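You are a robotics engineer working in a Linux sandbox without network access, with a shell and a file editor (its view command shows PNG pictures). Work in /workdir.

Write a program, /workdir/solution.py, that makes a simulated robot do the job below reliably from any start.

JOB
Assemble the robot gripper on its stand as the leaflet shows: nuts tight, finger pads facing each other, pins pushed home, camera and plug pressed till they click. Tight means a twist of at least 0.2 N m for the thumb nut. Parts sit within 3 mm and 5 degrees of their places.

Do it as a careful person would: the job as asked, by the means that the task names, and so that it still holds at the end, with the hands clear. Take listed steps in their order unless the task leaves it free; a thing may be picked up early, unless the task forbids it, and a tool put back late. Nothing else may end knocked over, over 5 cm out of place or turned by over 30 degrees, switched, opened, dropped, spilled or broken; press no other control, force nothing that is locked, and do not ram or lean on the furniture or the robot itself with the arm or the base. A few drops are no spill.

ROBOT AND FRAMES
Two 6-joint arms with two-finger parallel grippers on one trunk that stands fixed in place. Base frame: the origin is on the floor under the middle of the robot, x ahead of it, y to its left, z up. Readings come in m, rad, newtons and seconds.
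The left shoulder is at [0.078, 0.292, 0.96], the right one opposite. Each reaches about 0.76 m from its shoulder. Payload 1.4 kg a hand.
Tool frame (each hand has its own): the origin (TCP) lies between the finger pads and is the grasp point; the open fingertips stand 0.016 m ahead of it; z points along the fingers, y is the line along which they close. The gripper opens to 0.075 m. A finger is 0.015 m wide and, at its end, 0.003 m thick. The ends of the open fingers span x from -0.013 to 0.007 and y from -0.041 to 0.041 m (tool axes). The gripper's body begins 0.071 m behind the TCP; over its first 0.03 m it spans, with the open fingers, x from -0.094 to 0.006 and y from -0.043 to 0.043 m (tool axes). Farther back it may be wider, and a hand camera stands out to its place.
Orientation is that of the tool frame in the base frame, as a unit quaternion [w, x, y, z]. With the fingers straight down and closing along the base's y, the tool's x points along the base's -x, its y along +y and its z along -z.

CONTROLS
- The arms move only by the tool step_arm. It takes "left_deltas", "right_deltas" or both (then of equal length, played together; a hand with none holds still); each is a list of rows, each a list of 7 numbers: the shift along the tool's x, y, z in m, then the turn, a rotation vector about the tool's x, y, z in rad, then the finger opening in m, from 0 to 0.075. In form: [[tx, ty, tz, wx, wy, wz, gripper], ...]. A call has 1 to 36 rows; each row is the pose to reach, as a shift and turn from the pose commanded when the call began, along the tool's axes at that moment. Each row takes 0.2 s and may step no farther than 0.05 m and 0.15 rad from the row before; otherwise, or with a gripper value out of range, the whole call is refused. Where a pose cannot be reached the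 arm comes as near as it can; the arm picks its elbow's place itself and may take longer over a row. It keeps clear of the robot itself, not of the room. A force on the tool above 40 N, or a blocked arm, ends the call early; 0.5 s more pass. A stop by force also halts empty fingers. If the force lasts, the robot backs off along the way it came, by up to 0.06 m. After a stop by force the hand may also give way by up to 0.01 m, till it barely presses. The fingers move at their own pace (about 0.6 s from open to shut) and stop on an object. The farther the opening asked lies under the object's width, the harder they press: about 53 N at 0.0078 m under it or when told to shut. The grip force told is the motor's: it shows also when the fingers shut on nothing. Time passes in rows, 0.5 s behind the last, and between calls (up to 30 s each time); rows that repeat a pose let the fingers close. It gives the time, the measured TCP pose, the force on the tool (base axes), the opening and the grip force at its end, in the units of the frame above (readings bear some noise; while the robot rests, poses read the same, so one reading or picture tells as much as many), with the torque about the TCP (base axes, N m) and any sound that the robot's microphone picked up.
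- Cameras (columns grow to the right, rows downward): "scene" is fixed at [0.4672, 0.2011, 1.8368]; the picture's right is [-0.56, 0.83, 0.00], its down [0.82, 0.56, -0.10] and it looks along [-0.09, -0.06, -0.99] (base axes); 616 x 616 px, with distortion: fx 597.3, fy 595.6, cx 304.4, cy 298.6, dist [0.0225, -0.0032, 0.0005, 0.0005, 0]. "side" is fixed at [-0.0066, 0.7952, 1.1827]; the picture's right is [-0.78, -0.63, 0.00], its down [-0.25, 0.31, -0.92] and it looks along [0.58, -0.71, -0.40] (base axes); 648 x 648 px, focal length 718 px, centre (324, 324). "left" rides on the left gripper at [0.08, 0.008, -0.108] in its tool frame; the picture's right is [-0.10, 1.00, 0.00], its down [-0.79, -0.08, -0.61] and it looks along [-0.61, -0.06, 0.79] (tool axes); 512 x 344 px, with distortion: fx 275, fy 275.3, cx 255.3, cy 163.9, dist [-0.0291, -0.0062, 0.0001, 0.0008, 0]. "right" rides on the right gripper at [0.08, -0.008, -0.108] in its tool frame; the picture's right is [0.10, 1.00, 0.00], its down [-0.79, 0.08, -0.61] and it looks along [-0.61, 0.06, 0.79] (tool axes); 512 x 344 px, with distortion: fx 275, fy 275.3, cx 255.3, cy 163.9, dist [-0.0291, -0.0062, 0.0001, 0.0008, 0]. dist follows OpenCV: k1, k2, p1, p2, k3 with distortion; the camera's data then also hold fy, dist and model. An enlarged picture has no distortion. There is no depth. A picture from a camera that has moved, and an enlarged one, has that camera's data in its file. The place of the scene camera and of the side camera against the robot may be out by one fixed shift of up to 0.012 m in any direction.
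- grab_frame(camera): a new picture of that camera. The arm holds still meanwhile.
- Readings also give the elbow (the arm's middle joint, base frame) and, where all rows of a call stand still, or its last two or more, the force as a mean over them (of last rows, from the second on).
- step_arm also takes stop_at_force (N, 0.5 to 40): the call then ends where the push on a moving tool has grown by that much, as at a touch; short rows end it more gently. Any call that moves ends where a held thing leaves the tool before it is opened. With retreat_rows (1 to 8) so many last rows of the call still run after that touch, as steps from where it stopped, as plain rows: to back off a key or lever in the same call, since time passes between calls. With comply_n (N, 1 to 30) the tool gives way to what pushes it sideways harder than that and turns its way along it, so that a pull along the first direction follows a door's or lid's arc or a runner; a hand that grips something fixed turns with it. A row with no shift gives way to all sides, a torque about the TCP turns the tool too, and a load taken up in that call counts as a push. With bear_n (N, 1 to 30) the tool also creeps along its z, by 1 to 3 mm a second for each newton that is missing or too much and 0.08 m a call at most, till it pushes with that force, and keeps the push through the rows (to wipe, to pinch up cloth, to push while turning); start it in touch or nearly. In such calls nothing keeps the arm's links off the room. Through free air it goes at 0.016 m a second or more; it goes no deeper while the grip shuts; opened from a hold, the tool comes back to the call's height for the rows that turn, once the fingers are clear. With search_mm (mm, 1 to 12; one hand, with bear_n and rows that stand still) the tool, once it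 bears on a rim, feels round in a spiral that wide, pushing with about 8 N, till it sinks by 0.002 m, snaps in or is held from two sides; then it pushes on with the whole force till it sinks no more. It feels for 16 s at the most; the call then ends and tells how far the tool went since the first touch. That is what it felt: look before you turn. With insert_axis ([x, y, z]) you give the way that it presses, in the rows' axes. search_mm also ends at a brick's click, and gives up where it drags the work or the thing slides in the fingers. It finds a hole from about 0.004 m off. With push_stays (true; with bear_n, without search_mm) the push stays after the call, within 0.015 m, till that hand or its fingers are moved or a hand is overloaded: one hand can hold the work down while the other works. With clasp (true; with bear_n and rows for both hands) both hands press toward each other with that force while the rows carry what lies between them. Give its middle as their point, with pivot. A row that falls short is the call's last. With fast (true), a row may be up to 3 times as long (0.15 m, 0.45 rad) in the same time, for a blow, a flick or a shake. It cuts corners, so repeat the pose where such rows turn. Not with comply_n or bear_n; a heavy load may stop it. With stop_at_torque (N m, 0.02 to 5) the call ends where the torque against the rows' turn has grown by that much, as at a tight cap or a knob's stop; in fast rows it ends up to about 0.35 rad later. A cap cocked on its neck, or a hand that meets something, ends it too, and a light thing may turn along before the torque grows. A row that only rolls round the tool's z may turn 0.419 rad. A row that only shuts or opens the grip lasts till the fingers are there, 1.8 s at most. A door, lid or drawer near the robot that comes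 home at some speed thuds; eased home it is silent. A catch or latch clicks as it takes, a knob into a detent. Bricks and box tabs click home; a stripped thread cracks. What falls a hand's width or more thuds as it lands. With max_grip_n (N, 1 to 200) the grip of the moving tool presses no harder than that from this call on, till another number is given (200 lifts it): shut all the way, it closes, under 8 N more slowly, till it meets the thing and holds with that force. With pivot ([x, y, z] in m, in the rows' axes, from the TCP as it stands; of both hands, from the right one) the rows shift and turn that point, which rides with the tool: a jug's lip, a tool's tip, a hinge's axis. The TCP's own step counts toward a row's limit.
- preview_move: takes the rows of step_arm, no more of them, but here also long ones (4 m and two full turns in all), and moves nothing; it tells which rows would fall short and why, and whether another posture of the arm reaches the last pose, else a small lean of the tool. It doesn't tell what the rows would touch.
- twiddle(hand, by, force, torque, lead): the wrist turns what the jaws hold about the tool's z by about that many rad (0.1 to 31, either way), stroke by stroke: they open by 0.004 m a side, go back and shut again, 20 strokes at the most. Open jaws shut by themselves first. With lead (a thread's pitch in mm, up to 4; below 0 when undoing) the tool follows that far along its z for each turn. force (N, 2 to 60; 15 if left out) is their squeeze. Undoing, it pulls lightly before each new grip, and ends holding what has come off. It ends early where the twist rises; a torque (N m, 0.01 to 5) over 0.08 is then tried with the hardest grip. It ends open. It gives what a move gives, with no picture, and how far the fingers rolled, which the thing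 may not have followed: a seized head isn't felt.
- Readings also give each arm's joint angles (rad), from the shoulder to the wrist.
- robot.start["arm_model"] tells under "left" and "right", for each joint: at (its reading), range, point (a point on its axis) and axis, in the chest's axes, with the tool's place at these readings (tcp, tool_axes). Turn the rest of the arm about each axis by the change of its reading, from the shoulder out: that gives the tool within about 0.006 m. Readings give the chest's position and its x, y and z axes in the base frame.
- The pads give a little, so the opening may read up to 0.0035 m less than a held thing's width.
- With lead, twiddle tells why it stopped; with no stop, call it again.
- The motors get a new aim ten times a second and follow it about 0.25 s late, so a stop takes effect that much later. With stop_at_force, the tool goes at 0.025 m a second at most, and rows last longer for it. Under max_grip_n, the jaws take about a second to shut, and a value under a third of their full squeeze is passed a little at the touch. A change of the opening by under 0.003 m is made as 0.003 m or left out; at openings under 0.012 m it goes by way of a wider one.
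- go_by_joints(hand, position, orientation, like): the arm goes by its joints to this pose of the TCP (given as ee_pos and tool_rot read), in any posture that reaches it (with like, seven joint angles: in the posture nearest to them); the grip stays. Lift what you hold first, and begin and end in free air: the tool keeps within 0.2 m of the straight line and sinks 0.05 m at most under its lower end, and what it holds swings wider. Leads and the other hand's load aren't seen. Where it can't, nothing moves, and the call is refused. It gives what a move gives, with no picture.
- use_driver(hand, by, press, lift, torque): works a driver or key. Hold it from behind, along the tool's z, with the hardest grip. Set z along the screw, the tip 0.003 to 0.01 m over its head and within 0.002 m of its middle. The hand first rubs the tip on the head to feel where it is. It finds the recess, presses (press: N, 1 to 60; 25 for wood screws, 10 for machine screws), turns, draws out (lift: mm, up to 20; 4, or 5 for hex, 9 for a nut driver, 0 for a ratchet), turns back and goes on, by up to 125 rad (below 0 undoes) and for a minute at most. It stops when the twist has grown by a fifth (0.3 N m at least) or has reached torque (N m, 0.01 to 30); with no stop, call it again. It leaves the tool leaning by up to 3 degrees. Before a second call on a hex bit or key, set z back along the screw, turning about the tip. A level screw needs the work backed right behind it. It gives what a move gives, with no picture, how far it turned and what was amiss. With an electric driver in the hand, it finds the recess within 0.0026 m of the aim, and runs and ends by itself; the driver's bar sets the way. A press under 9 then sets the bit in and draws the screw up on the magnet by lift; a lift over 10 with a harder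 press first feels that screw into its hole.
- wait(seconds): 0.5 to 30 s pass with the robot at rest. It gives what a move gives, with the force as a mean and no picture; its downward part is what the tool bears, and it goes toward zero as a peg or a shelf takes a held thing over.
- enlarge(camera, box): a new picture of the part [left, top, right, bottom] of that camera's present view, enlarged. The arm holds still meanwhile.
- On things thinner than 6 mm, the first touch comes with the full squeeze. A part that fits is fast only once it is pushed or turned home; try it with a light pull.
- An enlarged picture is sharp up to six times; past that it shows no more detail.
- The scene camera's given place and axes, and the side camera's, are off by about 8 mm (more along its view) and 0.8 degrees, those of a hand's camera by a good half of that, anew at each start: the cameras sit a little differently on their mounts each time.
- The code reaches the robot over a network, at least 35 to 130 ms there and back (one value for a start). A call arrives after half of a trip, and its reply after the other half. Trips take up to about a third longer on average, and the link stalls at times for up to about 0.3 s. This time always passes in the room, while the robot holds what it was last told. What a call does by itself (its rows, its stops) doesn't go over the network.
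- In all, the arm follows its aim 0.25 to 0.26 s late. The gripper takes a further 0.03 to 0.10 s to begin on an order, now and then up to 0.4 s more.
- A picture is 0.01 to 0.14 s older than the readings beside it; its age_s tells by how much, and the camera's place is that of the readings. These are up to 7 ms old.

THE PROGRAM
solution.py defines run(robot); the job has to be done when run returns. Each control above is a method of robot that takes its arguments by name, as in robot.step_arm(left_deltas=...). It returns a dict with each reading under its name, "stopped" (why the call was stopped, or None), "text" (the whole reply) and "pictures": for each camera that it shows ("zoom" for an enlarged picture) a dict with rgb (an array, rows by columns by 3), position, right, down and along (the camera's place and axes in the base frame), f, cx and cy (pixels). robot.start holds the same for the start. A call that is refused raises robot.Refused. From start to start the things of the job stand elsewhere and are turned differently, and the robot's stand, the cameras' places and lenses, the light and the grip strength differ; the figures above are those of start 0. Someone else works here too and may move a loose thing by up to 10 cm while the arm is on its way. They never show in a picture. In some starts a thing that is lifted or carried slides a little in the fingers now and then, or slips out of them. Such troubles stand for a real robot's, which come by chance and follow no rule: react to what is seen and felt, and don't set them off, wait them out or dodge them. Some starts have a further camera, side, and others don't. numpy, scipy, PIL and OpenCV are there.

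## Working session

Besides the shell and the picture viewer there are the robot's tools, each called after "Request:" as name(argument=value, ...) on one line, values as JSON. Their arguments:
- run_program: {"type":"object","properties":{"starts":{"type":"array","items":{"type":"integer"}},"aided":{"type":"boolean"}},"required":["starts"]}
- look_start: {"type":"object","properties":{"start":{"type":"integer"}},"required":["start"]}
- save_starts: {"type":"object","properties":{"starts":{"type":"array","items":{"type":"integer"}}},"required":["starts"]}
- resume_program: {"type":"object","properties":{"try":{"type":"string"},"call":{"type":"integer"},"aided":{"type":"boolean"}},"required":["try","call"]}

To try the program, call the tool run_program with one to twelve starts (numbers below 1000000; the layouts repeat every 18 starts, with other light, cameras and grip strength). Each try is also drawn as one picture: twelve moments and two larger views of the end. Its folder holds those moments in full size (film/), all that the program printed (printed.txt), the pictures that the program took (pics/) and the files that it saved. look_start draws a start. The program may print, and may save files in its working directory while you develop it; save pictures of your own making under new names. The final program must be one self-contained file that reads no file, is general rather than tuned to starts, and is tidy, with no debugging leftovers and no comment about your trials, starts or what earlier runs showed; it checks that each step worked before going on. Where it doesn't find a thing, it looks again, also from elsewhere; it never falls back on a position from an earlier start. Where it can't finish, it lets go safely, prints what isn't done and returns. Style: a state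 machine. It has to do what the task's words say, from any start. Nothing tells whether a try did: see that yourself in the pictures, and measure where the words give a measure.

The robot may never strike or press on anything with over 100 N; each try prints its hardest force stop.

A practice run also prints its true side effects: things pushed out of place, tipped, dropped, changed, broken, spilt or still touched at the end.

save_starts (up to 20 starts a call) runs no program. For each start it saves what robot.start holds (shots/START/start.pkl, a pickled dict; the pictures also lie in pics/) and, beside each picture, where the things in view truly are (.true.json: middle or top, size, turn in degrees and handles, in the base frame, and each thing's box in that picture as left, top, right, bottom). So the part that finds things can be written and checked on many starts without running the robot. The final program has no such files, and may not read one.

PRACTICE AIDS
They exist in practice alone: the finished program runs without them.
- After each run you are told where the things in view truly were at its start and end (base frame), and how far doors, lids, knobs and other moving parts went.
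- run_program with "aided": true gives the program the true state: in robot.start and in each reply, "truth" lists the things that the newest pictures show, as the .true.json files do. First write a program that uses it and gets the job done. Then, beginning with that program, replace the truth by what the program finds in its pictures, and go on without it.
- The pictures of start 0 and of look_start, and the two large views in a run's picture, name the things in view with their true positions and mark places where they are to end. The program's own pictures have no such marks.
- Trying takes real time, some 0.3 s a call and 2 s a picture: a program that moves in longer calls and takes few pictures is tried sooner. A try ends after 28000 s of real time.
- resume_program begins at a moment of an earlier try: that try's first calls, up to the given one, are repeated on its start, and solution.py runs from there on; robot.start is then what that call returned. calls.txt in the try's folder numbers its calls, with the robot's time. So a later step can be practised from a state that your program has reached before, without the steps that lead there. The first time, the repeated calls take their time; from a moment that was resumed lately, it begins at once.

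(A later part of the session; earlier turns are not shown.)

```bash
cd /workdir; cat src/g_fit.py src/h_hand.py
```

```text
# ---------------------------------------------------------------- fitting a shape to a picture

def coarseness(radius, reach=0):
    """How far to shrink a picture to look for a thing of this radius within this reach (pixels)."""
    need = max(radius / 20, reach / BORDER)
    return next((shrink for shrink in (1, 2, 3, 4, 6, 8, 12) if shrink >= need), 16)


def slide(picture, shape, M, S, blockers, shrink):
    """The best score that sliding the shape over the picture finds, given the covariance S of M, and its pose."""
    sight = Sight(picture, shape, M, blockers, 1.5 * shrink)
    if len(sight.X) < 8:
        return 0.0, M
    A = sight.motion(M).mean(0)
    C = A @ S @ A.T + np.eye(2) * shrink ** 2 / 4
    reach = int(min(3 * math.sqrt(np.linalg.eigvalsh(C)[1]) / shrink + 1, BORDER))
    shifts = np.stack(np.meshgrid(*[np.arange(-reach, reach + 1) * shrink] * 2), -1)
    scores = shift_scores(picture, sight.probes(M, shrink), reach, shrink)
    scores = scores - 0.025 * (shifts @ np.linalg.inv(C) * shifts).sum(-1)
    best = np.unravel_index(scores.argmax(), scores.shape)
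    return float(scores[best]), nudge(M, S @ A.T @ np.linalg.solve(C, shifts[best]))


class Fit:
    """A shape fitted to a picture, from its expected pose M in the camera's frame and the covariance S of that.

    `support` is the share of its edges that were found, `likeness` tells how well its colours fit, `shown` is the
    length of the edges that should show (m) and `surprise` the squared distance from M in deviations.
    """

    def __init__(self, picture, shape, M, S, blockers=(), begin=None):
        self.picture, self.M = picture, M if begin is None else begin
        self.support = self.likeness = self.surprise = self.merit = 0.0
        self.H, self.g = np.zeros((6, 6)), np.zeros(6)
        S = S + spread(0.02, 0.02)
        sight = self.sight = Sight(picture, shape, self.M, blockers)
        self.shown = len(sight.X) * sight.length
        if len(sight.X) < 10:
            self.shown = 0.0
            return
        radius = np.linalg.norm(np.ptp(sight.X, axis=0)) / 2
        finest = max(1.2, 0.3 * MM * sight.scale)
        width = 2.0 * coarseness(radius * sight.scale)
        if begin is None:
            B = sight.motion(M)
            wobble = math.sqrt(((B @ S) * B).sum() / len(B))
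            if wobble > 2 * finest:
                self.M = self._rough(shape, S, blockers, B, coarseness(radius * sight.scale, 2 * wobble))
            width = min(width, 1.5 * wobble)
        prior = np.linalg.inv(S)
        while True:
            width = max(width, finest)
            sight = self.sight = Sight(picture, shape, self.M, blockers)
            sight.look(self.M, 2.5 * width)
            for _ in range(3):
                H, g = sight.equations(self.M, width)
                self.M = nudge(self.M, np.linalg.solve(H + prior, g - prior @ difference(M, self.M)))
            if width == finest:
                break
            width /= 2
        H, g = sight.equations(self.M, width)
        self.H, self.g = self._tempered(H, g, radius)
        self.support, self.likeness = sight.support(self.M, 1.3 * width), sight.likeness(self.M)
        self.shown = len(sight.X) * sight.length
        self.surprise = float(difference(M, self.M) @ np.linalg.solve(S + self.bias, difference(M, self.M)))
        self.merit = self.support * (0.4 + 0.6 * self.likeness)

    def place_only(self):
        """Normal equations that tell no more than where in the picture the shape is."""
        A = self.sight.motion(self.M).mean(0)
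        blur = 1.5 + 0.02 * np.linalg.norm(np.ptp(self.sight.X, axis=0)) * self.sight.scale
        return A.T @ A / blur ** 2, np.zeros(6)

    def _rough(self, shape, S, blockers, B, shrink):
        """Slide the shape over the picture, for several values of its most doubtful other motion."""
        A = B.mean(0)
        rest = S - S @ A.T @ np.linalg.solve(A @ S @ A.T + np.eye(2), A @ S)
        sizes, ways = np.linalg.eig(rest @ np.einsum("nij,nik->jk", B, B) / len(B))
        way, size = ways[:, sizes.real.argmax()].real, math.sqrt(max(sizes.real.max(), 1e-9))
        way = way * size / math.sqrt(((B @ way) ** 2).sum() / len(B))
        count = min(int(size / shrink + 0.3), 5)
        tries = []
        for k in np.linspace(-2, 2, 2 * count + 1) if count else [0]:
            score, M = slide(self.picture, shape, nudge(self.M, k * way), S, blockers, shrink)
            tries.append((score - 0.025 * k * k, M))
        return max(tries, key=lambda entry: entry[0])[1]

    def _tempered(self, H, g, radius):
        """Edges are never seen quite where they are, however many samples agree."""
        blur = 0.06 * MM + 0.15 / self.sight.scale
        middle = self.sight.X.mean(0)
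        view = middle - self.sight.eye
        bias = np.zeros((6, 6))
        bias[:3, :3] = np.eye(3) * blur ** 2 + np.outer(view, view) * ((blur / radius) ** 2 + 0.001 ** 2)
        bias[3:, 3:] = np.eye(3) * ((1.5 * blur / radius) ** 2 + 0.001 ** 2)
        A = adjoint(pose(middle))
        self.bias = A @ bias @ A.T
        soften = np.linalg.inv(np.eye(6) + H @ self.bias)
        return soften @ H, soften @ g


def at_rest(kind, T, shift, turn, rise=0.2, tilt=0.3):
    """The covariance of a pose T that is doubtful along the bench (mm, degrees) and far less so out of it."""
    A = adjoint(inv(T) @ pose(apply(T, kind.middle)))
    return A @ spread([shift, shift, rise], [tilt, tilt, turn]) @ A.T


def hunt(picture, camera, kind, spot, reach, rests, blockers):
    """The best fit of a resting thing of this kind within about `reach` mm of a spot; `camera` is the camera's pose."""
    blockers = in_the_way(blockers, apply(inv(camera), spot), kind.radius + reach * MM)
    shrink = coarseness(kind.radius * picture.f / np.linalg.norm(camera[:3, 3] - [*spot[:2], BENCH]) * 1.2)
    tries = []
    for up in rests:
        upright = abs(up[2]) == 1
        count = 1 if upright and kind.spin == 0 else 30 // (kind.spin if upright else 1)
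        for yaw in np.arange(count) * 12 * DEG:
            T = kind.resting(up, yaw, spot)
            score, M = slide(picture, kind.shape, inv(camera) @ T, at_rest(kind, T, reach / 2, 0.1), blockers, shrink)
            tries.append((score, up, camera @ M))
    tries.sort(key=lambda entry: -entry[0])
    fits, tried = [], []
    for score, up, T in tries:
        if len(fits) < 4 and score > 0.7 * tries[0][0] > 0 and all(angle(inv(T) @ other) > 20 * DEG for other in tried):
            tried.append(T)
            turn = T[:3, :3] @ kind.resting(up, 0, spot)[:3, :3].T
            T = kind.resting(up, heading(turn[:, 0]), apply(T, kind.middle))
            fits.append(Fit(picture, kind.shape, inv(camera) @ T, at_rest(kind, T, 6, 12), blockers, inv(camera) @ T))
    return max(fits, key=lambda fit: fit.merit, default=None)


def on_plane(picture, camera, uv, height):
    """Where the rays of some pixels meet a level plane; those that don't are sent far away."""
    rays = picture.ray(uv) @ camera[:3, :3].T
    return camera[:3, 3] + rays * (height - camera[2, 3]) / np.minimum(rays[..., 2:], -0.05)


def likely_spots(picture, camera, kind, region):
    """Spots where something of this kind's size and colour stands out, best first; `region` tells where to look."""
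    scale = picture.f / max((camera[2, 3] - BENCH) / max(-camera[2, 2], 0.5), 0.05)
    size = np.sort(kind.size)[1] * scale * (0.3 if kind.radius > 0.05 else 0.25)
    maps = picture.maps(1)[:, BORDER:-BORDER, BORDER:-BORDER]
    height = apply(kind.resting(kind.rests[0], 0, (0, 0)), kind.middle)[2]
    spots = on_plane(picture, camera, np.stack(np.meshgrid(*map(np.arange, picture.size)), -1), height)
    hue = {WHITE: 0.3, METAL: 0.3, BLACK: 1.5}.get(kind.colour, 2.5)
    mixed = ((1 - maps[TABLE] + hue * maps[kind.colour]) / (1 + hue) * region(spots)).astype(np.float32)
    response = cv2.GaussianBlur(mixed, (0, 0), size) - cv2.GaussianBlur(mixed, (0, 0), 2.5 * size)
    response *= cv2.GaussianBlur(maps[TABLE], (0, 0), 0.03 * scale) > 0.12
    peaks = (response == cv2.dilate(response, np.ones((2 * int(2 * size) + 3,) * 2))) & (response > 0.03)
    return spots[peaks][np.argsort(-response[peaks])]


# ---------------------------------------------------------------- the hands

OPEN = 0.075
TIP = 14.4
JAW_LEVELS = np.array([(TIP, -4.0, 2.8), (-0.8, -16.6, 5.3), (-13.9, -25, 7.5), (-30.6, -35.6, 14.5),
                       (-45, -90, 20.5), (-70, -94, 25)])
PLAY = spread(0.45, 0.09)
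FRICTION = np.array([2.2, 7, 3, 3, 3.5, 2.8]) * 1e-3
STIFFNESS = np.array([80, 80, 80, 10, 10, 10.0])


def jaw_corners(z):
    """The corners (mm) of a shut jaw's section at the tool's z."""
    far, thick = (np.interp(-z, -JAW_LEVELS[:, 0], JAW_LEVELS[:, k]) for k in (1, 2))
    return np.array([(far, 0, z), (6.6, 0, z), (6.6, thick, z), (far, thick, z)])


def round_about(corners, step):
    """Points every `step` or so along a closed outline."""
    return np.vstack([np.linspace(a, b, int(np.linalg.norm(b - a) / step) + 1, endpoint=False)
                      for a, b in zip(corners, np.roll(corners, -1, 0))])


def block(x, y, z):
    return np.array([(a, b, c) for a in x for b in y for c in z], float)


class Gripper:
    """The gripper in its tool frame: as balls to keep clear with, as solids that hide things, and as an outline."""

    def __init__(self):
        levels = [(TIP, 3.5), (10, 4), (6, 4), (1, 5), (-4, 5), (-9, 5), (-14, 5), (-20, 6), (-26, 6), (-32, 7),
                  (-38, 8), (-45, 9), (-54, 11), (-63, 11)]
        self.jaw = np.vstack([round_about(jaw_corners(z), step) for z, step in levels]) * MM
        plate = np.vstack([round_about(block((-90, 3), (-44, 44), [z])[[0, 1, 3, 2]], 13) for z in (-74, -94)])
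        floor = block(np.linspace(-77, -10, 6), np.linspace(-31, 31, 6), [-74])
        more = [(-44, 0, z, 32) for z in (-115, -140, -166)] + [(x, 0, -116, 12) for x in (5, 25, 45, 65)]
        more += [(90, 0, -120, 24), (-1, 56, -80, 12), (-1, -56, -80, 12)]
        self.body = np.vstack([np.c_[plate, np.full(len(plate), 5)], np.c_[floor, np.full(len(floor), 5)], more]) * MM

    def balls(self, opening):
        jaw = np.c_[self.jaw + EY * opening / 2, np.zeros(len(self.jaw))]
        return np.vstack([jaw, jaw * [1, -1, 1, 1], self.body])

    @staticmethod
    @functools.lru_cache(64)
    def solids(opening):
        pieces = [block((-94, 8), (-65, 65), (-64, -100)), block((-76, -12), (-32, 32), (-100, -200)),
                  block((0, 105), (-20, 20), (-125, -140))]
        for levels in ((TIP, -0.8, -13.9), (-13.9, -30.6), (-30.6, -45, -70)):
            corners = np.vstack([jaw_corners(z) for z in levels]) + EY * opening / 2 / MM
            pieces += [corners, corners * [1, -1, 1]]
        return [(N, far + MM, middle, radius + 2 * MM) for N, far, middle, radius in (hull(p * MM) for p in pieces)]

    @staticmethod
    @functools.lru_cache(8)
    def outline(opening):
        shape = Shape()
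        for side in (np.array([1, 1, 1]), np.array([1, -1, 1])):
            inner = (np.array([(-35.6, 0, -30.6), (-16.6, 0, -0.8), (-4.2, 0, 13.2), (6.2, 0, 13.2)])
                     + EY * opening / 2 / MM) * side
            outer = (np.array([(6.5, 2.8, 13.6), (6.8, 7.5, -13.9), (7.1, 22.4, -50)]) + EY * opening / 2 / MM) * side
            for a, b in zip(inner, inner[1:]):
                shape.line(a, b, EX - EZ, -EY * side + EZ - EX)
            for a, b in zip(outer, outer[1:]):
                shape.line(a, b, EX - EZ, EY * side)
        return shape


GRIPPER = Gripper()


class Hand:
    """One arm. It is told where its tool should truly be, and makes up for the errors that the belief knows of."""

    def __init__(self, robot, name, belief):
        model = robot.start["arm_model"][name]
        self.robot, self.name = robot, name
        self.side = 1 if name == "left" else -1
        self.kinematics = Kinematics(model, np.array(robot.start["chest position"]))
        A = adjoint(pose(self.kinematics.foot))
        self.base = Frame(belief, None, pose(), A @ spread([15, 15, 10], 1.2) @ A.T)
        self.joints = Joints(belief, self.base, self.kinematics)
        self.play = Frame(belief, self.joints, pose(), PLAY)
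        self.tool = Frame(belief, self.play, pose(), spread([0.7, 0.7, 2], 0.2))
        self.told = pose(robot.start[name + "_ee_pos"], np.array(model["tool_axes"]).T)
        self.mount = inv(self.told) @ Picture(robot.start["pictures"][name]).told
        self.camera = Frame(belief, self.tool, self.mount, spread([2.6, 2.8, 5.4], 0.35))
        self.joints.read(self.kinematics.solve(self.told)[0])
        self.reply, self.asked, self.held, self.moves = robot.start, OPEN, None, 0
        self.aim, self.sag, self.lag = self.q, np.zeros(6), np.zeros(6)

    @property
    def q(self):
        return self.joints.q

    @property
    def opening(self):
        return self.reply[self.name + "_opening"]

    @property
    def force(self):
        return np.array(self.reply.get(self.name + "_mean force", self.reply[self.name + "_wrist_force"]))

    def read(self, told):
        """Take a new reading of the tool's pose."""
        way = np.linalg.norm(difference(self.told, told) * [1, 1, 1, 0.2, 0.2, 0.2])
        self.play.fade(math.exp(-way / 0.08), PLAY)
        self.told = told
        self.joints.read(self.kinematics.solve(told)[0])

    def take(self, reply):
        w, *xyz = reply[self.name + "_tool_rot"]
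        self.reply = reply
        self.moves += 1
        self.read(pose(reply[self.name + "_ee_pos"], Rotation.from_quat([*xyz, w]).as_matrix()))
        return reply

    def reach(self, T):
        """For many tool poses: roughly the joint readings there, and the room left within the arm's limits."""
        return self.kinematics.solve(inv(self.base.T) @ T, self.joints.errors[:6])

    def readings_for(self, T):
        """The joint readings at which the tool truly is at T."""
        true = q = self.kinematics.solve(inv(self.base.T) @ T @ inv(self.play.local @ self.tool.local))[0]
        for _ in range(3):
            q = true - self.joints.terms(q, self.joints.lag_at(q)) @ self.joints.errors
        return q

    def balls(self, q, opening, load=None, at=None):
        """For many joint readings: the middles and the radii of balls that cover the forearm, the hand and a load."""
        _, elbow, pitch, wrist, T = self.kinematics.frames(q + self.joints.errors[:6])
        T = T if at is None else inv(self.base.T) @ at
        local = GRIPPER.balls(opening)
        if load is not None:
            local = np.vstack([local, np.c_[load, np.zeros(len(load))]])
        motor = np.cross(wrist - pitch, np.cross(EZ, (pitch - self.kinematics.foot) * [1, 1, 0]))
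        motor /= np.linalg.norm(motor, axis=-1, keepdims=True)
        arm = [elbow + (pitch - elbow) * s for s in np.linspace(0, 1, 6)] + [wrist + motor * s for s in (-0.065, 0.04)]
        middles = np.concatenate([local[:, :3] @ T[:, :3, :3].transpose(0, 2, 1) + T[:, None, :3, 3], np.stack(arm, 1)], 1)
        return apply(self.base.T, middles), np.concatenate([local[:, 3], [0.05] * 6, [0.038] * 2])

    def solids(self):
        """What the arm hides, in the room's frame."""
        middles, radii = self.balls(self.q[None], self.opening)
        cube = block(*[(-1, 1)] * 3)
        pieces = [np.vstack([middles[0, k] + 0.85 * radii[k] * cube for k in ends]) for ends in ((-8, -3), (-3, -2, -1))]
        return [hull(piece) for piece in pieces] + moved(GRIPPER.solids(self.opening), self.tool.T)

    def send(self, aims, openings, **options):
        """Give the motors a row of aims (joint angles), with more between them where a step is too long."""
        rows, last = [], self.aim
        for aim, opening in zip(aims, np.broadcast_to(openings, len(aims))):
            d = difference(*self.kinematics.frames(np.array([last, aim]))[-1])
            count = int(max(np.linalg.norm(d[:3]) / 0.046, np.linalg.norm(d[3:]) / 0.14)) + 1
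            rows += [(q, float(np.clip(opening, 0, OPEN))) for q in np.linspace(last, aim, count + 1)[1:]]
            last = aim
        for k in range(0, len(rows), 36):
            part, openings = zip(*rows[k:k + 36])
            deltas = inv(self.kinematics.frames(self.aim)[-1]) @ self.kinematics.frames(np.array(part))[-1]
            deltas = [[*map(float, D[:3, 3]), *map(float, rotvec(D)), o] for D, o in zip(deltas, openings)]
            reply = self.robot.step_arm(**{self.name + "_deltas": deltas}, **options)
            for aim in [] if reply["stopped"] else part[:-1]:
                self.joints.pass_by(aim - self.sag - self.lag)
            self.aim, self.asked = part[-1], openings[-1]
            if self.take(reply)["stopped"]:
                self.aim = self.q
                break
        return self.reply

    def pushing(self, force, point):
        """The wrench in the tool's frame for a force at a point of the room."""
        force, point = force @ self.tool.T[:3, :3], apply(inv(self.tool.T), point)
        return np.concatenate([force, np.cross(point, force)])

    def give(self, wrench):
        """How far the aim must lie beyond the joints for the tool to exert a force and torque (tool frame)."""
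        return self.kinematics.jacobian(self.q).T @ wrench / STIFFNESS

    def follow(self, postures, openings=None, push=None, **options):
        """Go through joint readings that lie a row apart, aiming off by the sag and the friction.

        In touch with something, `push` is the wrench to exert, or one for each row. Else the sag is learnt anew.
        """
        aims, begin, last = [], self.q, self.q
        self.lag = (self.aim - self.q - self.sag).clip(-FRICTION, FRICTION)
        for q, wrench in zip(postures, np.broadcast_to(0 if push is None else push, (len(postures), 6))):
            self.lag, last = (self.lag + 4 * (q - last)).clip(-FRICTION, FRICTION), q
            aims.append(q + self.sag + self.lag + (self.give(wrench) if wrench.any() else 0))
        reply = self.send(aims, self.asked if openings is None else openings, **options)
        if push is None and not reply["stopped"]:
            share = 0.4 + 0.6 * ramp(np.abs(postures[-1] - begin).max(), 0.03, 0.2)
            self.sag = (self.sag + share * (postures[-1] - self.q)).clip(-0.06, 0.06)
        return reply

    def spaced(self, corners, step=0.04):
        """Postures a row apart along straight lines in the joints' space."""
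        out = []
        for a, b in zip(corners, corners[1:]):
            T = self.kinematics.frames(np.linspace(a, b, 9))[-1]
            size = np.array([difference(A, B) for A, B in zip(T, T[1:])]).reshape(8, 2, 3)
            count = int(8 * (np.linalg.norm(size, axis=2) / [step, 3.3 * step]).max()) + 1
            out.append(np.linspace(a, b, count + 1)[1:])
        return np.vstack(out)

    def line(self, *goals, step=0.02):
        """Postures that take the tool along straight lines through some poses."""
        poses = []
        for A, B in zip((self.tool.T,) + goals, goals):
            d = difference(A, B)
            count = int(max(np.linalg.norm(d[:3]) / step, np.linalg.norm(d[3:]) / 0.12)) + 1
            poses += [between(A, B, (k + 1) / count) for k in range(count)]
        return np.array([self.readings_for(T) for T in poses])

    def go(self, *goals, step=0.02, opening=None, **options):
        return self.follow(self.line(*goals, step=step), opening, **options)

    def grip(self, opening, **options):
        return self.follow(np.array([self.q] * 3), opening, **options)

    def folded(self, swing):
        return np.array([swing, -0.6, 2.15, 1.5, math.pi / 2, 0.7 * self.side])

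    @property
    def parking(self):
        return self.folded(-1.05 * self.side)
```

```bash
cd /workdir; cat src/i_room.py src/j_world.py
```

```text
# ---------------------------------------------------------------- the room

class Room:
    """The bench and whatever stands on or round it that is not a known thing.

    Its frame lies on the bench top under the stand, with y toward the back. Wide patches at the back that no camera
    has seen as bare bench are leaflets, which lean back. Whatever else hides the bench from the scene camera is a
    pile of voxels, from which each later view carves those that it looks through. Only dark piles count as tall.
    """

    CELL, VOXEL, LEAN = 2 * MM, 8 * MM, 14 * DEG
    LOW, SIZE = np.array([-0.72, -0.32, 0]), np.array([1.44, 0.68, 0.208])

    def __init__(self, stand, picture, camera):
        self.cells = self._grid(self.CELL, [1, 1, 0])[:, :, 0]
        self.voxels = self._grid(self.VOXEL, [1, 1, 1])
        self.T = stand
        self.T = stand @ turned(EZ * self._skew(picture, camera))
        self.eye = apply(inv(self.T), camera[:3, 3])
        self.floor = np.zeros(self.cells.shape[:2], bool)
        self.air = np.zeros(self.voxels.shape[:3], bool)
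        self.see(picture, camera)
        self.top = self.floor.copy()
        self.in_view = picture.inside(picture.pixels(apply(inv(camera) @ self.T, self.cells)), 2)
        bench = self._big(ndimage.binary_opening(self.floor, iterations=3), 2000)
        ranges = [self.cells[:, 0, 0][bench.sum(1) > 20], self.cells[0, :, 1][bench.sum(0) > 20]]
        self.low, self.high = np.array([(ticks.min(), ticks.max()) for ticks in ranges]).T
        self.maps = None

    def _grid(self, step, axes):
        ticks = [low + (np.arange(round(size / step)) + 0.5) * step if used else [0]
                 for low, size, used in zip(self.LOW, self.SIZE, axes)]
        return np.stack(np.meshgrid(*ticks, indexing="ij"), -1).astype(np.float32)

    @staticmethod
    def _light(picture, share):
        return picture.rgb.max(2) > share * picture.table[2]

    def _width(self, X, picture, camera, mask=None):
        """For points in the room's frame: how wide (m) the bare bench, or a mask, shows round each."""
        if mask is None:
            mask = cv2.medianBlur(picture.maps(1)[TABLE, BORDER:-BORDER, BORDER:-BORDER], 3) > 0.5
        width = cv2.distanceTransform(mask.astype(np.uint8), cv2.DIST_L2, 3).clip(0, 99)
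        C = apply(inv(camera) @ self.T, X)
        uv = picture.pixels(C)
        at = np.round(uv).clip(0, picture.size - 1).astype(int)
        return width[at[..., 1], at[..., 0]] * C[..., 2].clip(0) / picture.f * picture.inside(uv)

    @staticmethod
    def _big(mask, area):
        labels = ndimage.label(mask)[0]
        return (np.bincount(labels.ravel()) > area)[labels] & mask

    def _skew(self, picture, camera):
        """The direction of the bench's long edges."""
        bench = self._big(self._width(self.cells, picture, camera) > 0, 2000)
        rim = self.cells[bench & ~ndimage.binary_erosion(bench, iterations=2)]
        rim = rim[picture.inside(picture.pixels(apply(inv(camera) @ self.T, rim)), 8) & (rim[:, 1] < -0.08)]
        turns = np.arange(-12, 12.1, 0.25) * DEG
        counts = [np.histogram(rim @ rot(EZ * turn)[:, 1], np.arange(-0.5, 0, 4 * MM))[0].max() for turn in turns]
        return turns[np.argmax(counts)] if max(counts) > 100 else 0.0

    def see(self, picture, camera):
        self.floor |= self._width(self.cells, picture, camera) > 0
        self.air[~self.air] = self._width(self.voxels[~self.air], picture, camera) > 0.75 * self.VOXEL
        high = ~self.air & (self.voxels[..., 2] > 0.065)
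        self.air[high] = self._width(self.voxels[high], picture, camera, self._light(picture, 0.7)) > 0.75 * self.VOXEL
        self.maps = None

    def explain(self, shape, T):
        """A known thing accounts for the room it takes and for the bench that it hides from the scene camera."""
        T = inv(self.T) @ T
        near = np.linalg.norm(self.cells - T[:3, 3], axis=-1) < 0.2
        behind = hidden(self.cells[near], self.eye, moved(shape.solids, T), None, 7 * MM)
        self.floor[near] |= behind
        self.top[near] |= behind
        near = np.linalg.norm(self.voxels - T[:3, 3], axis=-1) < 0.15
        self.air[near] |= shape.distance(apply(inv(T), self.voxels[near])) < 12 * MM
        X = apply(T, shape.cloud)[:, :2]
        self.low, self.high = np.minimum(self.low, X.min(0) - 0.01), np.maximum(self.high, X.max(0) + 0.01)
        self.maps = None

    def _build(self):
        u, v = self.cells[..., 0], self.cells[..., 1]
        within = ((self.cells[..., :2] > self.low + 6 * MM) & (self.cells[..., :2] < self.high - 6 * MM)).all(-1)
        taken = (~ndimage.binary_opening(self.floor, iterations=2) | ~within) & (v > 0.05)
        boards = cv2.morphologyEx(taken.astype(np.uint8), cv2.MORPH_OPEN, np.ones((101, 45))) > 0
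        to_boards = (ndimage.distance_transform_edt(~boards) - ndimage.distance_transform_edt(boards)) * self.CELL
        front = v[boards & (np.abs(u) < 0.1)].min(initial=1.0)
        piles = ~np.where(self.in_view, self.top, self.floor) & within & (v < front - 8 * MM)
        piles = self._big(ndimage.binary_opening(piles), 20)
        piles = ndimage.binary_dilation(piles, iterations=2)
        X = self.voxels[~self.air]
        shadows = self.eye + (X - self.eye) * self.eye[2] / (self.eye[2] - X[:, 2:])
        solid = ~self.air
        solid[~self.air] = ndimage.map_coordinates(piles, (shadows - self.LOW)[:, :2].T / self.CELL - 0.5, order=0)
        solid = np.pad(self._big(solid, 3), ((0, 0), (0, 0), (0, 6)))
        self.maps = to_boards, ndimage.distance_transform_edt(~solid) * self.VOXEL

    def seen_bare(self, X):
        at = (apply(inv(self.T), X) - self.LOW)[:, :2].T / self.CELL - 0.5
        return ndimage.map_coordinates(self.floor, at, order=0)

    def on_bench(self, X, margin=0.0):
        X = apply(inv(self.T), X)[..., :2]
        return ((X > self.low + margin) & (X < self.high - margin)).all(-1)

    def distances(self, X):
        """How far points are from the bench's surroundings, and how far from the piles."""
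        if self.maps is None:
            self._build()
        low, high, (to_boards, to_piles) = self.low, self.high, self.maps
        u, v, h = (X := apply(inv(self.T), X)).T
        ends = np.maximum(np.minimum(u - low[0], high[0] - u) + 0.018, low[1] - 0.03 - v)
        at = np.stack([u - self.LOW[0], v - h * math.tan(self.LEAN) - self.LOW[1]]) / self.CELL - 0.5
        boards = np.maximum(ndimage.map_coordinates(to_boards, at, order=0, mode="nearest"), h - 0.31)
        piles = ndimage.map_coordinates(to_piles, (X - self.LOW).T / self.VOXEL - 0.5, order=1, cval=0.2)
        return np.minimum(np.minimum(ends, high[1] + 0.01 - v), boards), piles - 2 * MM


# ---------------------------------------------------------------- seeing and keeping clear

class Thing(Frame):
    """A part or a fixture. `trust` adds up how well the pictures bore it out."""

    def __init__(self, belief, kind, T, covariance):
        super().__init__(belief, None, T, covariance)
        self.kind, self.shape = kind, kind.shape
        self.fitted, self.trust, self.label, self.settled = False, 0.0, 0.0, np.zeros(3)

    @property
    def middle(self):
        return apply(self.T, self.kind.middle)


class Ghost:
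    """The room that a part is going to take."""

    def __init__(self, kind, T):
        self.kind, self.shape, self.T, self.middle = kind, kind.shape, T, apply(T, kind.middle)


class Eye:
    """A camera. It keeps its pictures until an arm moves."""

    def __init__(self, robot, name, frame, hand=None):
        self.robot, self.name, self.frame, self.hand = robot, name, frame, hand
        self.lens = Picture(robot.start["pictures"][name])
        self.table = self.lens.table
        self.kept, self.kept_at = [], None

    def box_round(self, uv):
        """The part of the view to enlarge so as to show some pixels; None if that is about the whole."""
        size = self.lens.size
        low, high = uv.min(0).clip(0, size), uv.max(0).clip(0, size)
        share = max(((high - low + 12) / size).max(), 1 / 6)
        if share > 0.8:
            return None
        low = ((low + high - share * size) / 2).clip(0, size * (1 - share))
        return [int(v) for v in (*low, *np.minimum(low + share * size + 1, size))]

    def shoot(self, box):
        reply = self.robot.enlarge(camera=self.name, box=box) if box else self.robot.grab_frame(camera=self.name)
        picture = Picture(reply["pictures"]["zoom" if box else self.name])
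        if self.hand:
            self.hand.read(picture.told @ inv(self.hand.mount))
        self.kept.append(picture)
        return picture


class World:
    """What the robot knows, and its ways to learn more."""

    def __init__(self, robot):
        self.belief = Belief()
        self.hands = [Hand(robot, name, self.belief) for name in ("left", "right")]
        self.eyes = {hand: Eye(robot, hand.name, hand.camera, hand) for hand in self.hands}
        told = Picture(robot.start["pictures"]["scene"]).told
        self.scene = Eye(robot, "scene", Frame(self.belief, None, told, spread([9, 9, 15], 0.8)))
        self.things, self.stand, self.room = [], None, None

    def blockers(self, eye, but=None):
        """The solids that may hide something from an eye, in its frame."""
        into = inv(eye.frame.T)
        solids = [solid for thing in self.things if thing is not but for solid in moved(thing.shape.solids, into @ thing.T)]
        if eye.hand:
            return solids + moved(GRIPPER.solids(eye.hand.opening)[3:], into @ eye.hand.tool.T)
        return solids + [solid for hand in self.hands for solid in moved(hand.solids(), into)]

    def picture(self, eye, X=None, margin=0.0):
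        """A picture of the whole view, or one enlarged round the points X with a margin (m)."""
        moves = sum(hand.moves for hand in self.hands)
        if eye.kept_at != moves:
            eye.kept, eye.kept_at = [], moves
        box, C = None, eye.lens.ray(np.array([(0, 0), eye.lens.size - 1]))
        if X is not None:
            C = apply(inv(eye.frame.T), X)
            C = np.vstack([C + margin * np.array([1, 1, 0]), C - margin * np.array([1, 1, 0])])
            C = C[C[:, 2] > 0.02]
            uv = eye.lens.pixels(C)
            if not eye.lens.inside(uv).any():
                return None
            box, C = eye.box_round(uv), C[eye.lens.inside(uv)]
        wanted = eye.lens.f * (eye.lens.size[0] / (box[2] - box[0]) if box else 1)
        for picture in eye.kept:
            if picture.f > 0.7 * wanted and picture.inside(picture.pixels(C), -1).all():
                return picture
        picture = eye.shoot(box)
        self._tint(eye, picture)
        return picture

    def _tint(self, eye, picture):
        """Read the bench top's tints where it should show."""
        camera = eye.frame.T
        uv = np.stack(np.meshgrid(*[np.linspace(5, n - 6, 26) for n in picture.size]), -1).reshape(-1, 2)
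        spots = on_plane(picture, camera, uv, BENCH)
        X = apply(inv(camera), spots)
        bare = self.room.seen_bare(spots) if self.room else np.linalg.norm(spots[:, :2] - [0.45, 0], axis=1) < 0.35
        picture.table = eye.table
        picture.read_table(uv[bare][~hidden(X[bare], np.zeros(3), self.blockers(eye), None, 3 * MM)])
        eye.table = picture.table

    def fit(self, eye, frame, shape, blockers):
        """Fit a shape where it is believed to be, in a picture enlarged to suit."""
        margin = 3 * math.sqrt(np.linalg.eigvalsh(frame.doubt(eye.frame)[:3, :3])[-1]) + 3 * MM
        picture = self.picture(eye, apply(frame.T, shape.rows[::5, :3]), margin)
        if picture is None:
            return None
        return Fit(picture, shape, frame.seen_from(eye.frame)[0], frame.doubt(eye.frame), blockers)

    def _hiding(self, eye, thing):
        """The solids in front of a thing, or None if too little of it can show."""
        M = thing.seen_from(eye.frame)[0]
        blockers = in_the_way(self.blockers(eye, thing), apply(M, thing.kind.middle), thing.kind.radius + 0.02)
        sight = Sight(eye.lens, thing.shape, M, blockers, 0.5)
        return blockers if len(sight.X) * sight.length > 0.8 * thing.kind.radius else None

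    def take_bearings(self, eye):
        """Place a hand's camera roughly by where the things show in its whole view."""
        picture = self.picture(eye)
        for thing in sorted(self.things, key=lambda t: -t.kind.radius * (1 + (t.kind is BRACKET))):
            blockers = self._hiding(eye, thing)
            if blockers is not None:
                fit = Fit(picture, thing.shape, thing.seen_from(eye.frame)[0], thing.doubt(eye.frame), blockers)
                if fit.merit > 0.3 and fit.sight.framed > 0.6:
                    self.belief.learn(thing, eye.frame, fit.M, *fit.place_only())

    def watch(self, eye, thing):
        """Look at a thing and learn from it. Returns how well it showed (0 to 1), or None if it can't show there."""
        blockers = self._hiding(eye, thing)
        fit = None if blockers is None else self.fit(eye, thing, thing.shape, blockers)
        if fit is None or not fit.shown:
            return None
        if fit.surprise > 25 and fit.merit > 0.35 and not thing.fitted and not thing.parent:
            thing.loosen(at_rest(thing.kind, thing.T, 4, 4, 1, 1))
            fit = self.fit(eye, thing, thing.shape, blockers)
        merit = fit.merit if fit.surprise < 30 else 0.0
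        if merit > 0.35:
            self.belief.learn(thing, eye.frame, fit.M, fit.H, fit.g)
            if thing.kind is BODY and not thing.fitted:
                self._read_label(thing, fit)
        thing.trust += (merit - 0.42) * min(fit.shown / (3 * thing.kind.radius), 1) * (1 if eye.hand else 0.3)
        return merit

    def _read_label(self, body, fit):
        """Only its label tells the body's front from its back."""
        spots = np.stack(np.meshgrid(np.linspace(-20, 20, 9), [-22.3], np.linspace(18, 35, 5)), -1).reshape(-1, 3)
        frame = np.array([(x, -22.3, z) for x in np.linspace(-22, 22, 9) for z in (12, 40)])
        for side in (1, -1):
            inner, outer = spots * [1, side, 1] * MM, frame * [1, side, 1] * MM
            facing = -side * unit(fit.sight.eye - inner.mean(0))[1]
            X = np.vstack([inner, outer])
            uv = fit.picture.pixels(apply(fit.M, X))
            shows = fit.picture.inside(uv) & ~hidden(X, fit.sight.eye, fit.sight.blockers, None, 0.0)
            if facing > 0.15 and shows[:len(inner)].mean() > 0.4 and shows[len(inner):].mean() > 0.3:
                light = np.where(shows, fit.picture.sample(uv[:, None]).mean((1, 2)), np.nan) + 5
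                contrast = np.nanpercentile(light[:len(inner)], 70) / np.nanmedian(light[len(inner):])
                body.label += side * facing * float(np.clip(math.log(contrast / 1.4) / 0.3, -1, 1))
        if body.label < 0:
            body.label = -body.label
            body.shift_by(turned(EZ * math.pi))

    def watch_jaws(self, hand):
        """The jaws' outline tells how the camera sits on the hand."""
        fit = self.fit(self.eyes[hand], hand.tool, GRIPPER.outline(hand.opening), [])
        if fit.support > 0.4 and fit.surprise < 30:
            self.belief.learn(hand.tool, hand.camera, fit.M, fit.H, fit.g)
        return fit.support

    def candidates(self, eye, kinds, count, allowed=lambda X: True, rare=False):
        """Resting things of some kinds that an eye sees and that are not known yet: (merit, kind, pose), best first."""
        whole, camera, found = self.picture(eye), eye.frame.T, []
        blockers = self.blockers(eye)

        def region(X):
            reach = np.min([np.linalg.norm((X - hand.kinematics.foot)[..., :2], axis=-1) for hand in self.hands], 0)
            return (reach < 0.78) & (self.room.on_bench(X, 0.002) if self.room else X[..., 0] > 0.25) & allowed(X)

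        for kind in kinds:
            reach = max(0.6 * kind.radius, 0.015)
            spots = likely_spots(whole, camera, kind, region)
            spots = spots[~hidden(apply(inv(camera), spots), np.zeros(3), blockers, None, 0.0)]
            if self.room and len(spots):
                spots = spots[self.room.distances(spots)[0] > -0.025]
            for spot in spots[:count]:
                picture = self.picture(eye, spot[None], 1.2 * kind.radius + reach)
                fit = picture and hunt(picture, camera, kind, spot, reach / MM, kind.rests + kind.rare_rests * rare, blockers)
                if fit and fit.merit > 0.33 and fit.shown > 1.2 * kind.radius:
                    found.append((fit.merit * math.sqrt(fit.sight.framed), kind, camera @ fit.M))
        found.sort(key=lambda entry: -entry[0])
        best = []
        for merit, kind, T in found:
            if not any(overlap(kind, T, other, U) for _, other, U in best + [(0, t.kind, t.T) for t in self.things]):
                best.append((merit, kind, T))
        return best

    def add(self, eye, kind, T):
        thing = Thing(self.belief, kind, T, at_rest(kind, T, 15, 5, 0.4, 0.5))
        self.things.append(thing)
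        self.watch(eye, thing)
        return thing

    def clearance(self, X, radii, but=None, within=0.03, ghosts=()):
        """For rows of balls: each row's least distance to hard things, to piles and to the bench top."""
        flat = X.reshape(-1, 3)
        hard, piles = self.room.distances(flat)
        low, high = flat.min(0) - 0.09, flat.max(0) + 0.09
        reach = np.broadcast_to(radii, X.shape[:-1]).ravel() + within
        for thing in (*self.things, *ghosts):
            middle, radius = thing.middle, thing.kind.radius
            if thing is not but and (middle + radius > low).all() and (middle - radius < high).all():
                near = np.flatnonzero(((flat - middle) ** 2).sum(1) < (radius + reach) ** 2)
                hard[near] = np.minimum(hard[near], thing.shape.distance(apply(inv(thing.T), flat[near])))
        return [(d.reshape(X.shape[:-1]) - radii).min(-1) for d in (hard, piles, flat[:, 2] - BENCH)]


def overlap(kind, T, other, U):
    """Whether two things would take up the same room."""
    if kind.radius > other.radius:
        kind, T, other, U = other, U, kind, T
    X = apply(inv(U) @ T, kind.middle + 0.7 * (kind.shape.cloud - kind.middle))
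    return (other.shape.distance(X) < 0).mean() > 0.1
```

```bash
cd /workdir; cat src/k_plan.py src/l_steps.py
```

```text
# ---------------------------------------------------------------- planning

GAP = 3.5 * MM


def shifted(way, T):
    return pose(way) @ T


def crowding(clearances, wanted):
    """What it costs to come as near as that to hard things and to piles."""
    hard, piles = clearances[:2]
    return (2 * ramp(hard, wanted, 0) ** 2 + 30 * ramp(hard, 1.5 * MM, -2 * MM) ** 2 + np.where(hard < -2 * MM, 1e3, 0)
            + 2 * ramp(piles, wanted, 0) ** 2 + 12 * ramp(piles, 0, -0.01))


def strain(room):
    """What it costs to come as near as that to the arm's limits."""
    return np.where(room > 0.04, 1.2 * ramp(room, 0.25, 0.04) ** 2, 1e3)


def route(world, hand, goal, opening):
    """The corners of a clear way through the joints' space to some joint readings, and its cost."""
    load = hand.held and apply(hand.held.local, hand.held.shape.cloud[::2])

    def leg(a, b):
        if (key := (a.tobytes(), b.tobytes())) not in legs:
            postures = hand.spaced([a, b], 0.015)
            hard, piles, top = world.clearance(*hand.balls(postures, opening, load), hand.held)
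            legs[key] = 6 * (crowding((np.minimum(hard, top), piles), 0.03) * 0.015).sum() + 0.015 * len(postures)
        return legs[key]

    def ways_out(q):
        fold = np.array([q[0], *hand.folded(0)[1:5], q[5]])
        lifted, room = hand.kinematics.solve(shifted(EZ * 0.04, hand.kinematics.frames(q)[-1]))
        ways = [[]] + [[q + s * (fold - q)] for s in (0.25, 0.5, 1)]
        return ways + [[lifted] + way for way in ways[:3]] * bool(room > 0.02)

    legs, best = {}, (np.inf, None)
    paths = [[hand.q, *out, *back[::-1], goal] for out in ways_out(hand.q) for back in ways_out(goal)]
    tips = [hand.kinematics.frames(np.array(path))[-1][:, :3, 3] for path in paths]
    lengths = [np.linalg.norm(np.diff(tip, axis=0), axis=1).sum() for tip in tips]
    for k in np.argsort(lengths):
        cost = 0.0
        for a, b in zip(paths[k], paths[k][1:]):
            cost += leg(a, b) if max(cost, lengths[k]) < best[0] else np.inf
        best = min(best, (cost, paths[k]), key=lambda entry: entry[0])
    return best[1], best[0]


def view_posture(world, hand, target, distance, azimuth=None):
    """Joint readings from which the hand's camera has a point in view, if so wished looking along an azimuth."""
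    aim = rot(EY * -20 * DEG) @ EZ
    R = np.array([hand_down(yaw * DEG) @ rot(EY * tilt * DEG) for yaw in range(-180, 180, 15) for tilt in range(-30, 25, 10)])
    scales = np.repeat([1, 1.2, 1.45, 1.75], len(R))
    T = np.tile(np.eye(4), (len(scales), 1, 1))
    T[:, :3, :3] = np.tile(R, (4, 1, 1))
    sight = T[:, :3, :3] @ aim
    T[:, :3, 3] = target - sight * distance * scales[:, None] - T[:, :3, :3] @ hand.mount[:3, 3]
    q, room = hand.reach(T)
    cost = strain(room - 0.06) + 3 * (scales - 1) + 2 * (sight[:, 2] + 0.8) ** 2 + 0.1 * np.abs(q - hand.q).sum(1)
    if azimuth is not None:
        cost += 3 * np.linalg.norm(sight[:, :2] - 0.6 * rot(EZ * azimuth)[:2, 0], axis=1)
    order = np.argsort(cost)[:80]
    hard, piles, top = world.clearance(*hand.balls(q[order], OPEN))
    cost = cost[order] + 3 * crowding((np.minimum(hard - 0.02, top - 0.05), piles), 0.04)
    return q[order[cost.argmin()]] if cost.min() < 20 else None


class Grasps:
    """All ways to hold a kind of part: the tool's pose in its frame, the width, the way to draw back, a cost."""

    def __init__(self, kind):
        rows = []
        for axis, width, middle, dislike in kind.grips:
            snug = GRIPPER.balls(width * MM + 2 * MM)
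            for y in (axis, -axis):
                for turn in np.arange(36) * 10 * DEG:
                    z = rot(y * turn) @ -EZ
                    for depth in (3.5, 5, 7, 10, 13):
                        G = pose(np.array(middle) * MM, np.stack([np.cross(y, z), y, z], 1)) @ pose(
                            np.array([-1, 0, depth - TIP]) * MM)
                        if (kind.shape.distance(apply(G, snug[:, :3])) - 1.5 * snug[:, 3]).min() > 0.3 * MM:
                            cloud = apply(inv(G), kind.shape.cloud)
                            back = (TIP + 14) * MM - cloud[np.abs(cloud[:, 0]) < 0.03, 2].min()
                            rows.append((G, width * MM, min(back, 0.06), dislike + 1.2 * ramp(depth, 11, 3) ** 2))
        self.pose, self.width, self.back, self.cost = (np.array(column) for column in zip(*rows))
        self.lowest = [apply(G, GRIPPER.balls(w + 2 * GAP)[:, :3]) for G, w in zip(self.pose, self.width)]
        self.lowest, self.radii = np.array(self.lowest, np.float32), GRIPPER.balls(OPEN)[:, 3]


class Place:
    """Where a part may be taken or left: poses that come to the same, the way out, turns to make there, costs."""

    def __init__(self, poses, out, turns=(), cost=0.0):
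        self.poses, self.out, self.turns, self.costs = poses, out, turns, np.broadcast_to(cost, len(poses))

    def tool_poses(self, T, G, back):
        """The tool at the place, on the way out with the part, drawn back without it, and turned."""
        at, drawn = T @ G, np.array(G)
        drawn[..., :3, 3] -= G[..., :3, 2] * np.asarray(back)[..., None]
        return np.stack([at, shifted(self.out, at), T @ drawn] + [T @ turned(EZ * a) @ G for a in self.turns], -3)


class Plan:
    """The cheapest way to bring a resting part to a place: which hand takes it how, and where it goes next.

    Where no grasp suits both ends, the part is set down once or twice on the way and taken anew. `ghosts` will
    be there by the time the part goes in; with `aside` it is moved out of their way before they come.
    """

    def __init__(self, world, thing, goal, banned=(), ghosts=(), aside=False):
        self.world, self.thing, self.ghosts, self.aside = world, thing, ghosts, aside
        self.grasps = thing.kind.grasps = thing.kind.grasps or Grasps(thing.kind)
        self.places, self.entries, self.cost, self.checked = [], [], np.zeros(0), np.zeros(0, bool)
        skews = np.array([0] if thing.kind.spin == 0 and abs(thing.T[2, 2]) > 0.9 else [0, 8, -8, 16, -16, 28, -28])
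        poses = [turned(EZ * skew * DEG, thing.middle) @ thing.T @ twin for skew in skews for twin in thing.kind.twins()]
        self._add([Place(poses, EZ * 0.035, cost=np.repeat(skews, len(poses) // len(skews)) ** 2 / 80), goal], banned)
        self.total, chain = self._search()
        if self.total > 7:
            self._add(self._rests())
            self.total, chain = self._search()
        if chain:
            (_, hand, grasp, self.start), (place, _, _, self.end) = self.entries[chain[0]], self.entries[chain[1]]
            self.hand, self.place, self.final = world.hands[hand], self.places[place], place == 1
            self.grasp, self.width, self.back = self.grasps.pose[grasp], self.grasps.width[grasp], self.grasps.back[grasp]

    def _add(self, places, banned=()):
        grasps, costs = self.grasps, [self.cost]
        for place in places:
            for T, extra in zip(place.poses, place.costs):
                down = -grasps.pose[:, :3, 2] @ T[2, :3]
                ids = np.flatnonzero((down > -0.1) & (np.abs(grasps.pose[:, :3, 1] @ T[2, :3]) < 0.75))
                top = (grasps.lowest[ids] @ T[2, :3].astype(np.float32) - grasps.radii).min(1) + T[2, 3] - BENCH
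                ids, top = ids[top > 0.4 * MM], top[top > 0.4 * MM]
                if not len(ids):
                    continue
                poses = place.tool_poses(T, grasps.pose[ids], grasps.back[ids])
                base = (extra + grasps.cost[ids] / 2 + 0.6 * ramp(top, 3 * MM, 0) ** 2 + 0.8 * (1 - down[ids])
                        + 6 * (grasps.pose[ids, :3, 1] @ T[2, :3]) ** 2)
                for k, hand in enumerate(self.world.hands):
                    cost = base + strain(hand.reach(poses)[1].min(1))
                    for other, tool in banned if not self.places else ():
                        cost += 3 * (other is hand) * (np.abs(poses[:, 0, :3, :3] - tool[:3, :3]).max((1, 2)) < 0.3)
                    self.entries += [(len(self.places), k, g, T) for g in ids[cost < 100]]
                    costs.append(cost[cost < 100])
            self.places.append(place)
        self.cost = np.concatenate(costs)
        self.checked = np.concatenate([self.checked, np.zeros(len(self.cost) - len(self.checked), bool)])

    def _rests(self):
        """Free places on the bench to set the part down in."""
        world, kind = self.world, self.thing.kind
        spots = np.stack(np.meshgrid(np.arange(0.2, 0.62, 0.015), np.arange(-0.5, 0.5, 0.015), [BENCH + 0.01]), -1)
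        spots = spots.reshape(-1, 3)
        spots = spots[world.room.on_bench(spots, 0.02 + 0.3 * kind.radius)]
        free = np.minimum(*world.clearance(spots[:, None] + EZ * [[0], [0.03]], 0.0, self.thing, 0.08)[:2])
        beside = np.abs(apply(inv(world.stand.T), spots)[:, :2] - [0, -0.025]) - [0.09, 0.075]
        free = np.minimum(free, np.linalg.norm(beside.clip(0), axis=1))
        away = np.array([np.linalg.norm((spots - hand.kinematics.foot)[:, :2], axis=1) for hand in world.hands])
        worth = free.clip(None, 0.07) - 0.3 * (away.min(0) - 0.42).clip(0) - 0.1 * (away.max(0) - 0.45).clip(0)
        places = []
        for _ in range(8):
            spot = spots[worth.argmax()]
            worth[np.linalg.norm(spots - spot, axis=1) < 0.06] = -1
            for up in kind.set_downs:
                upright = abs(up[2]) == 1
                for yaw in np.arange(1 if upright and not kind.spin else 12 // (kind.spin if upright else 1)) * 30 * DEG:
                    T = kind.resting(up, yaw, spot)
                    places.append(Place([T @ twin for twin in kind.twins()], EZ * 0.035, cost=2.0))
        return places

    def _search(self):
        """Find the cheapest chain of entries, checking for room only those that promise to be part of it."""
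        if not self.entries:
            return np.inf, None
        place, hand, grasp = np.array([entry[:3] for entry in self.entries]).T
        hold = hand * len(self.grasps.pose) + grasp
        for _ in range(400):
            resting, rounds = np.where(np.arange(len(self.places)) == 0, 0, np.inf), []
            for k in range(3 if len(self.places) > 2 else 1):
                taken, held = resting[place] + self.cost, np.full(2 * len(self.grasps.pose), np.inf)
                np.minimum.at(held, hold, taken)
                left, resting = held[hold] + self.cost, np.full(len(self.places), np.inf)
                np.minimum.at(resting, place, left)
                resting[:2 if self.aside and k == 0 else 1] = np.inf
                rounds.append((resting[1], taken, left))
            last = int(np.argmin([entry[0] for entry in rounds]))
            if rounds[last][0] > 60:
                break
            chain, at = [], 1
            for _, taken, left in rounds[last::-1]:
                leave = np.where(place == at, left, np.inf).argmin()
                take = np.where(hold == hold[leave], taken, np.inf).argmin()
                chain, at = [take, leave] + chain, place[take]
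            if self.checked[chain].all():
                return rounds[last][0], chain
            for k, entry in enumerate(chain):
                if not self.checked[entry]:
                    rivals = np.flatnonzero((place == place[entry]) & ~self.checked)
                    rivals = rivals[np.argsort(rounds[k // 2][2][rivals] if k % 2 else self.cost[rivals])[:8]]
                    self._check(np.union1d(rivals, entry))
        return np.inf, None

    def _check(self, ids):
        balls = []
        for k in ids:
            place, hand, grasp, T = self.entries[k]
            hand = self.world.hands[hand]
            poses = self.places[place].tool_poses(T, self.grasps.pose[grasp], self.grasps.back[grasp])
            poses = np.concatenate([poses, [between(poses[0], other, 0.4) for other in poses[1:]]])
            balls.append(hand.balls(hand.reach(poses)[0], self.grasps.width[grasp] + 2 * GAP, at=poses))
            if place > 1:
                spot = apply(T, self.thing.shape.cloud)
                self.cost[k] += crowding(self.world.clearance(spot[None], 6 * MM, self.thing), 0.01)[0]
                self.cost[k] += 1e3 * (not self.world.room.on_bench(spot, 0.005).all())
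        ghosts = () if self.aside and place == 0 else self.ghosts
        clear = self.world.clearance(np.concatenate([X for X, _ in balls]), balls[0][1], self.thing, ghosts=ghosts)
        self.cost[ids] += crowding([d.reshape(len(ids), -1).min(1) for d in clear], 0.009)
        self.checked[ids] = True


# ---------------------------------------------------------------- the leaflet

THREAD, PITCH, TIGHT = 6.2 * MM, 1 * MM, 0.3


class Step:
    """One part of the leaflet: its seat on a host (mm), how deep it goes in along its own z, and how hard (N)."""

    def __init__(self, kind, host, at, depth, push, R=None, turns=()):
        self.kind, self.host, self.seat = kind, host, pose(np.array(at) * MM, R)
        self.depth, self.push, self.turns = depth * MM, push, turns
        self.thing = None

    @property
    def done(self):
        return self.thing is not None and self.thing.fitted

    def goal(self, out=0.0):
        return (self.host.thing.T if self.host.done else self.host.goal()) @ self.seat @ pose(EZ * out)

    def place(self):
        poses = [self.goal() @ twin for twin in self.kind.twins()]
        return Place(poses, poses[0][:3, 2] * (self.depth + 8 * MM), self.turns)


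def leaflet():
    stand = Step(STAND, None, (0, 0, 0), 0, 0)
    spacer = Step(SPACER, stand, (0, 0, 41.8), 42, 8)
    bracket = Step(BRACKET, stand, (0, 0, 53.8), 30, 8)
    body = Step(BODY, stand, (0, 0, 63.8), 20, 8)
    nuts = [Step(NUT, stand, (x, 0, 71.5), 12, 4, turns=(-0.8, 0.8)) for x in (-57, 57)]
    fingers = [Step(FINGER, body, (x, 0, 46.2), 20, 8, rot(EZ * math.pi * (x > 0))) for x in (-17, 17)]
    pins = [Step(PIN, body, (x, 15, 57.1), 30, 20, FRONT) for x in (-17, 17)]
    camera = Step(CAMERA, bracket, (0, -56, 10), 8, 25)
    plug = Step(PLUG, camera, (14, 0, 19), 9, 25)
    return [stand, spacer, bracket, body, *nuts, *fingers, *pins, camera, plug]
```

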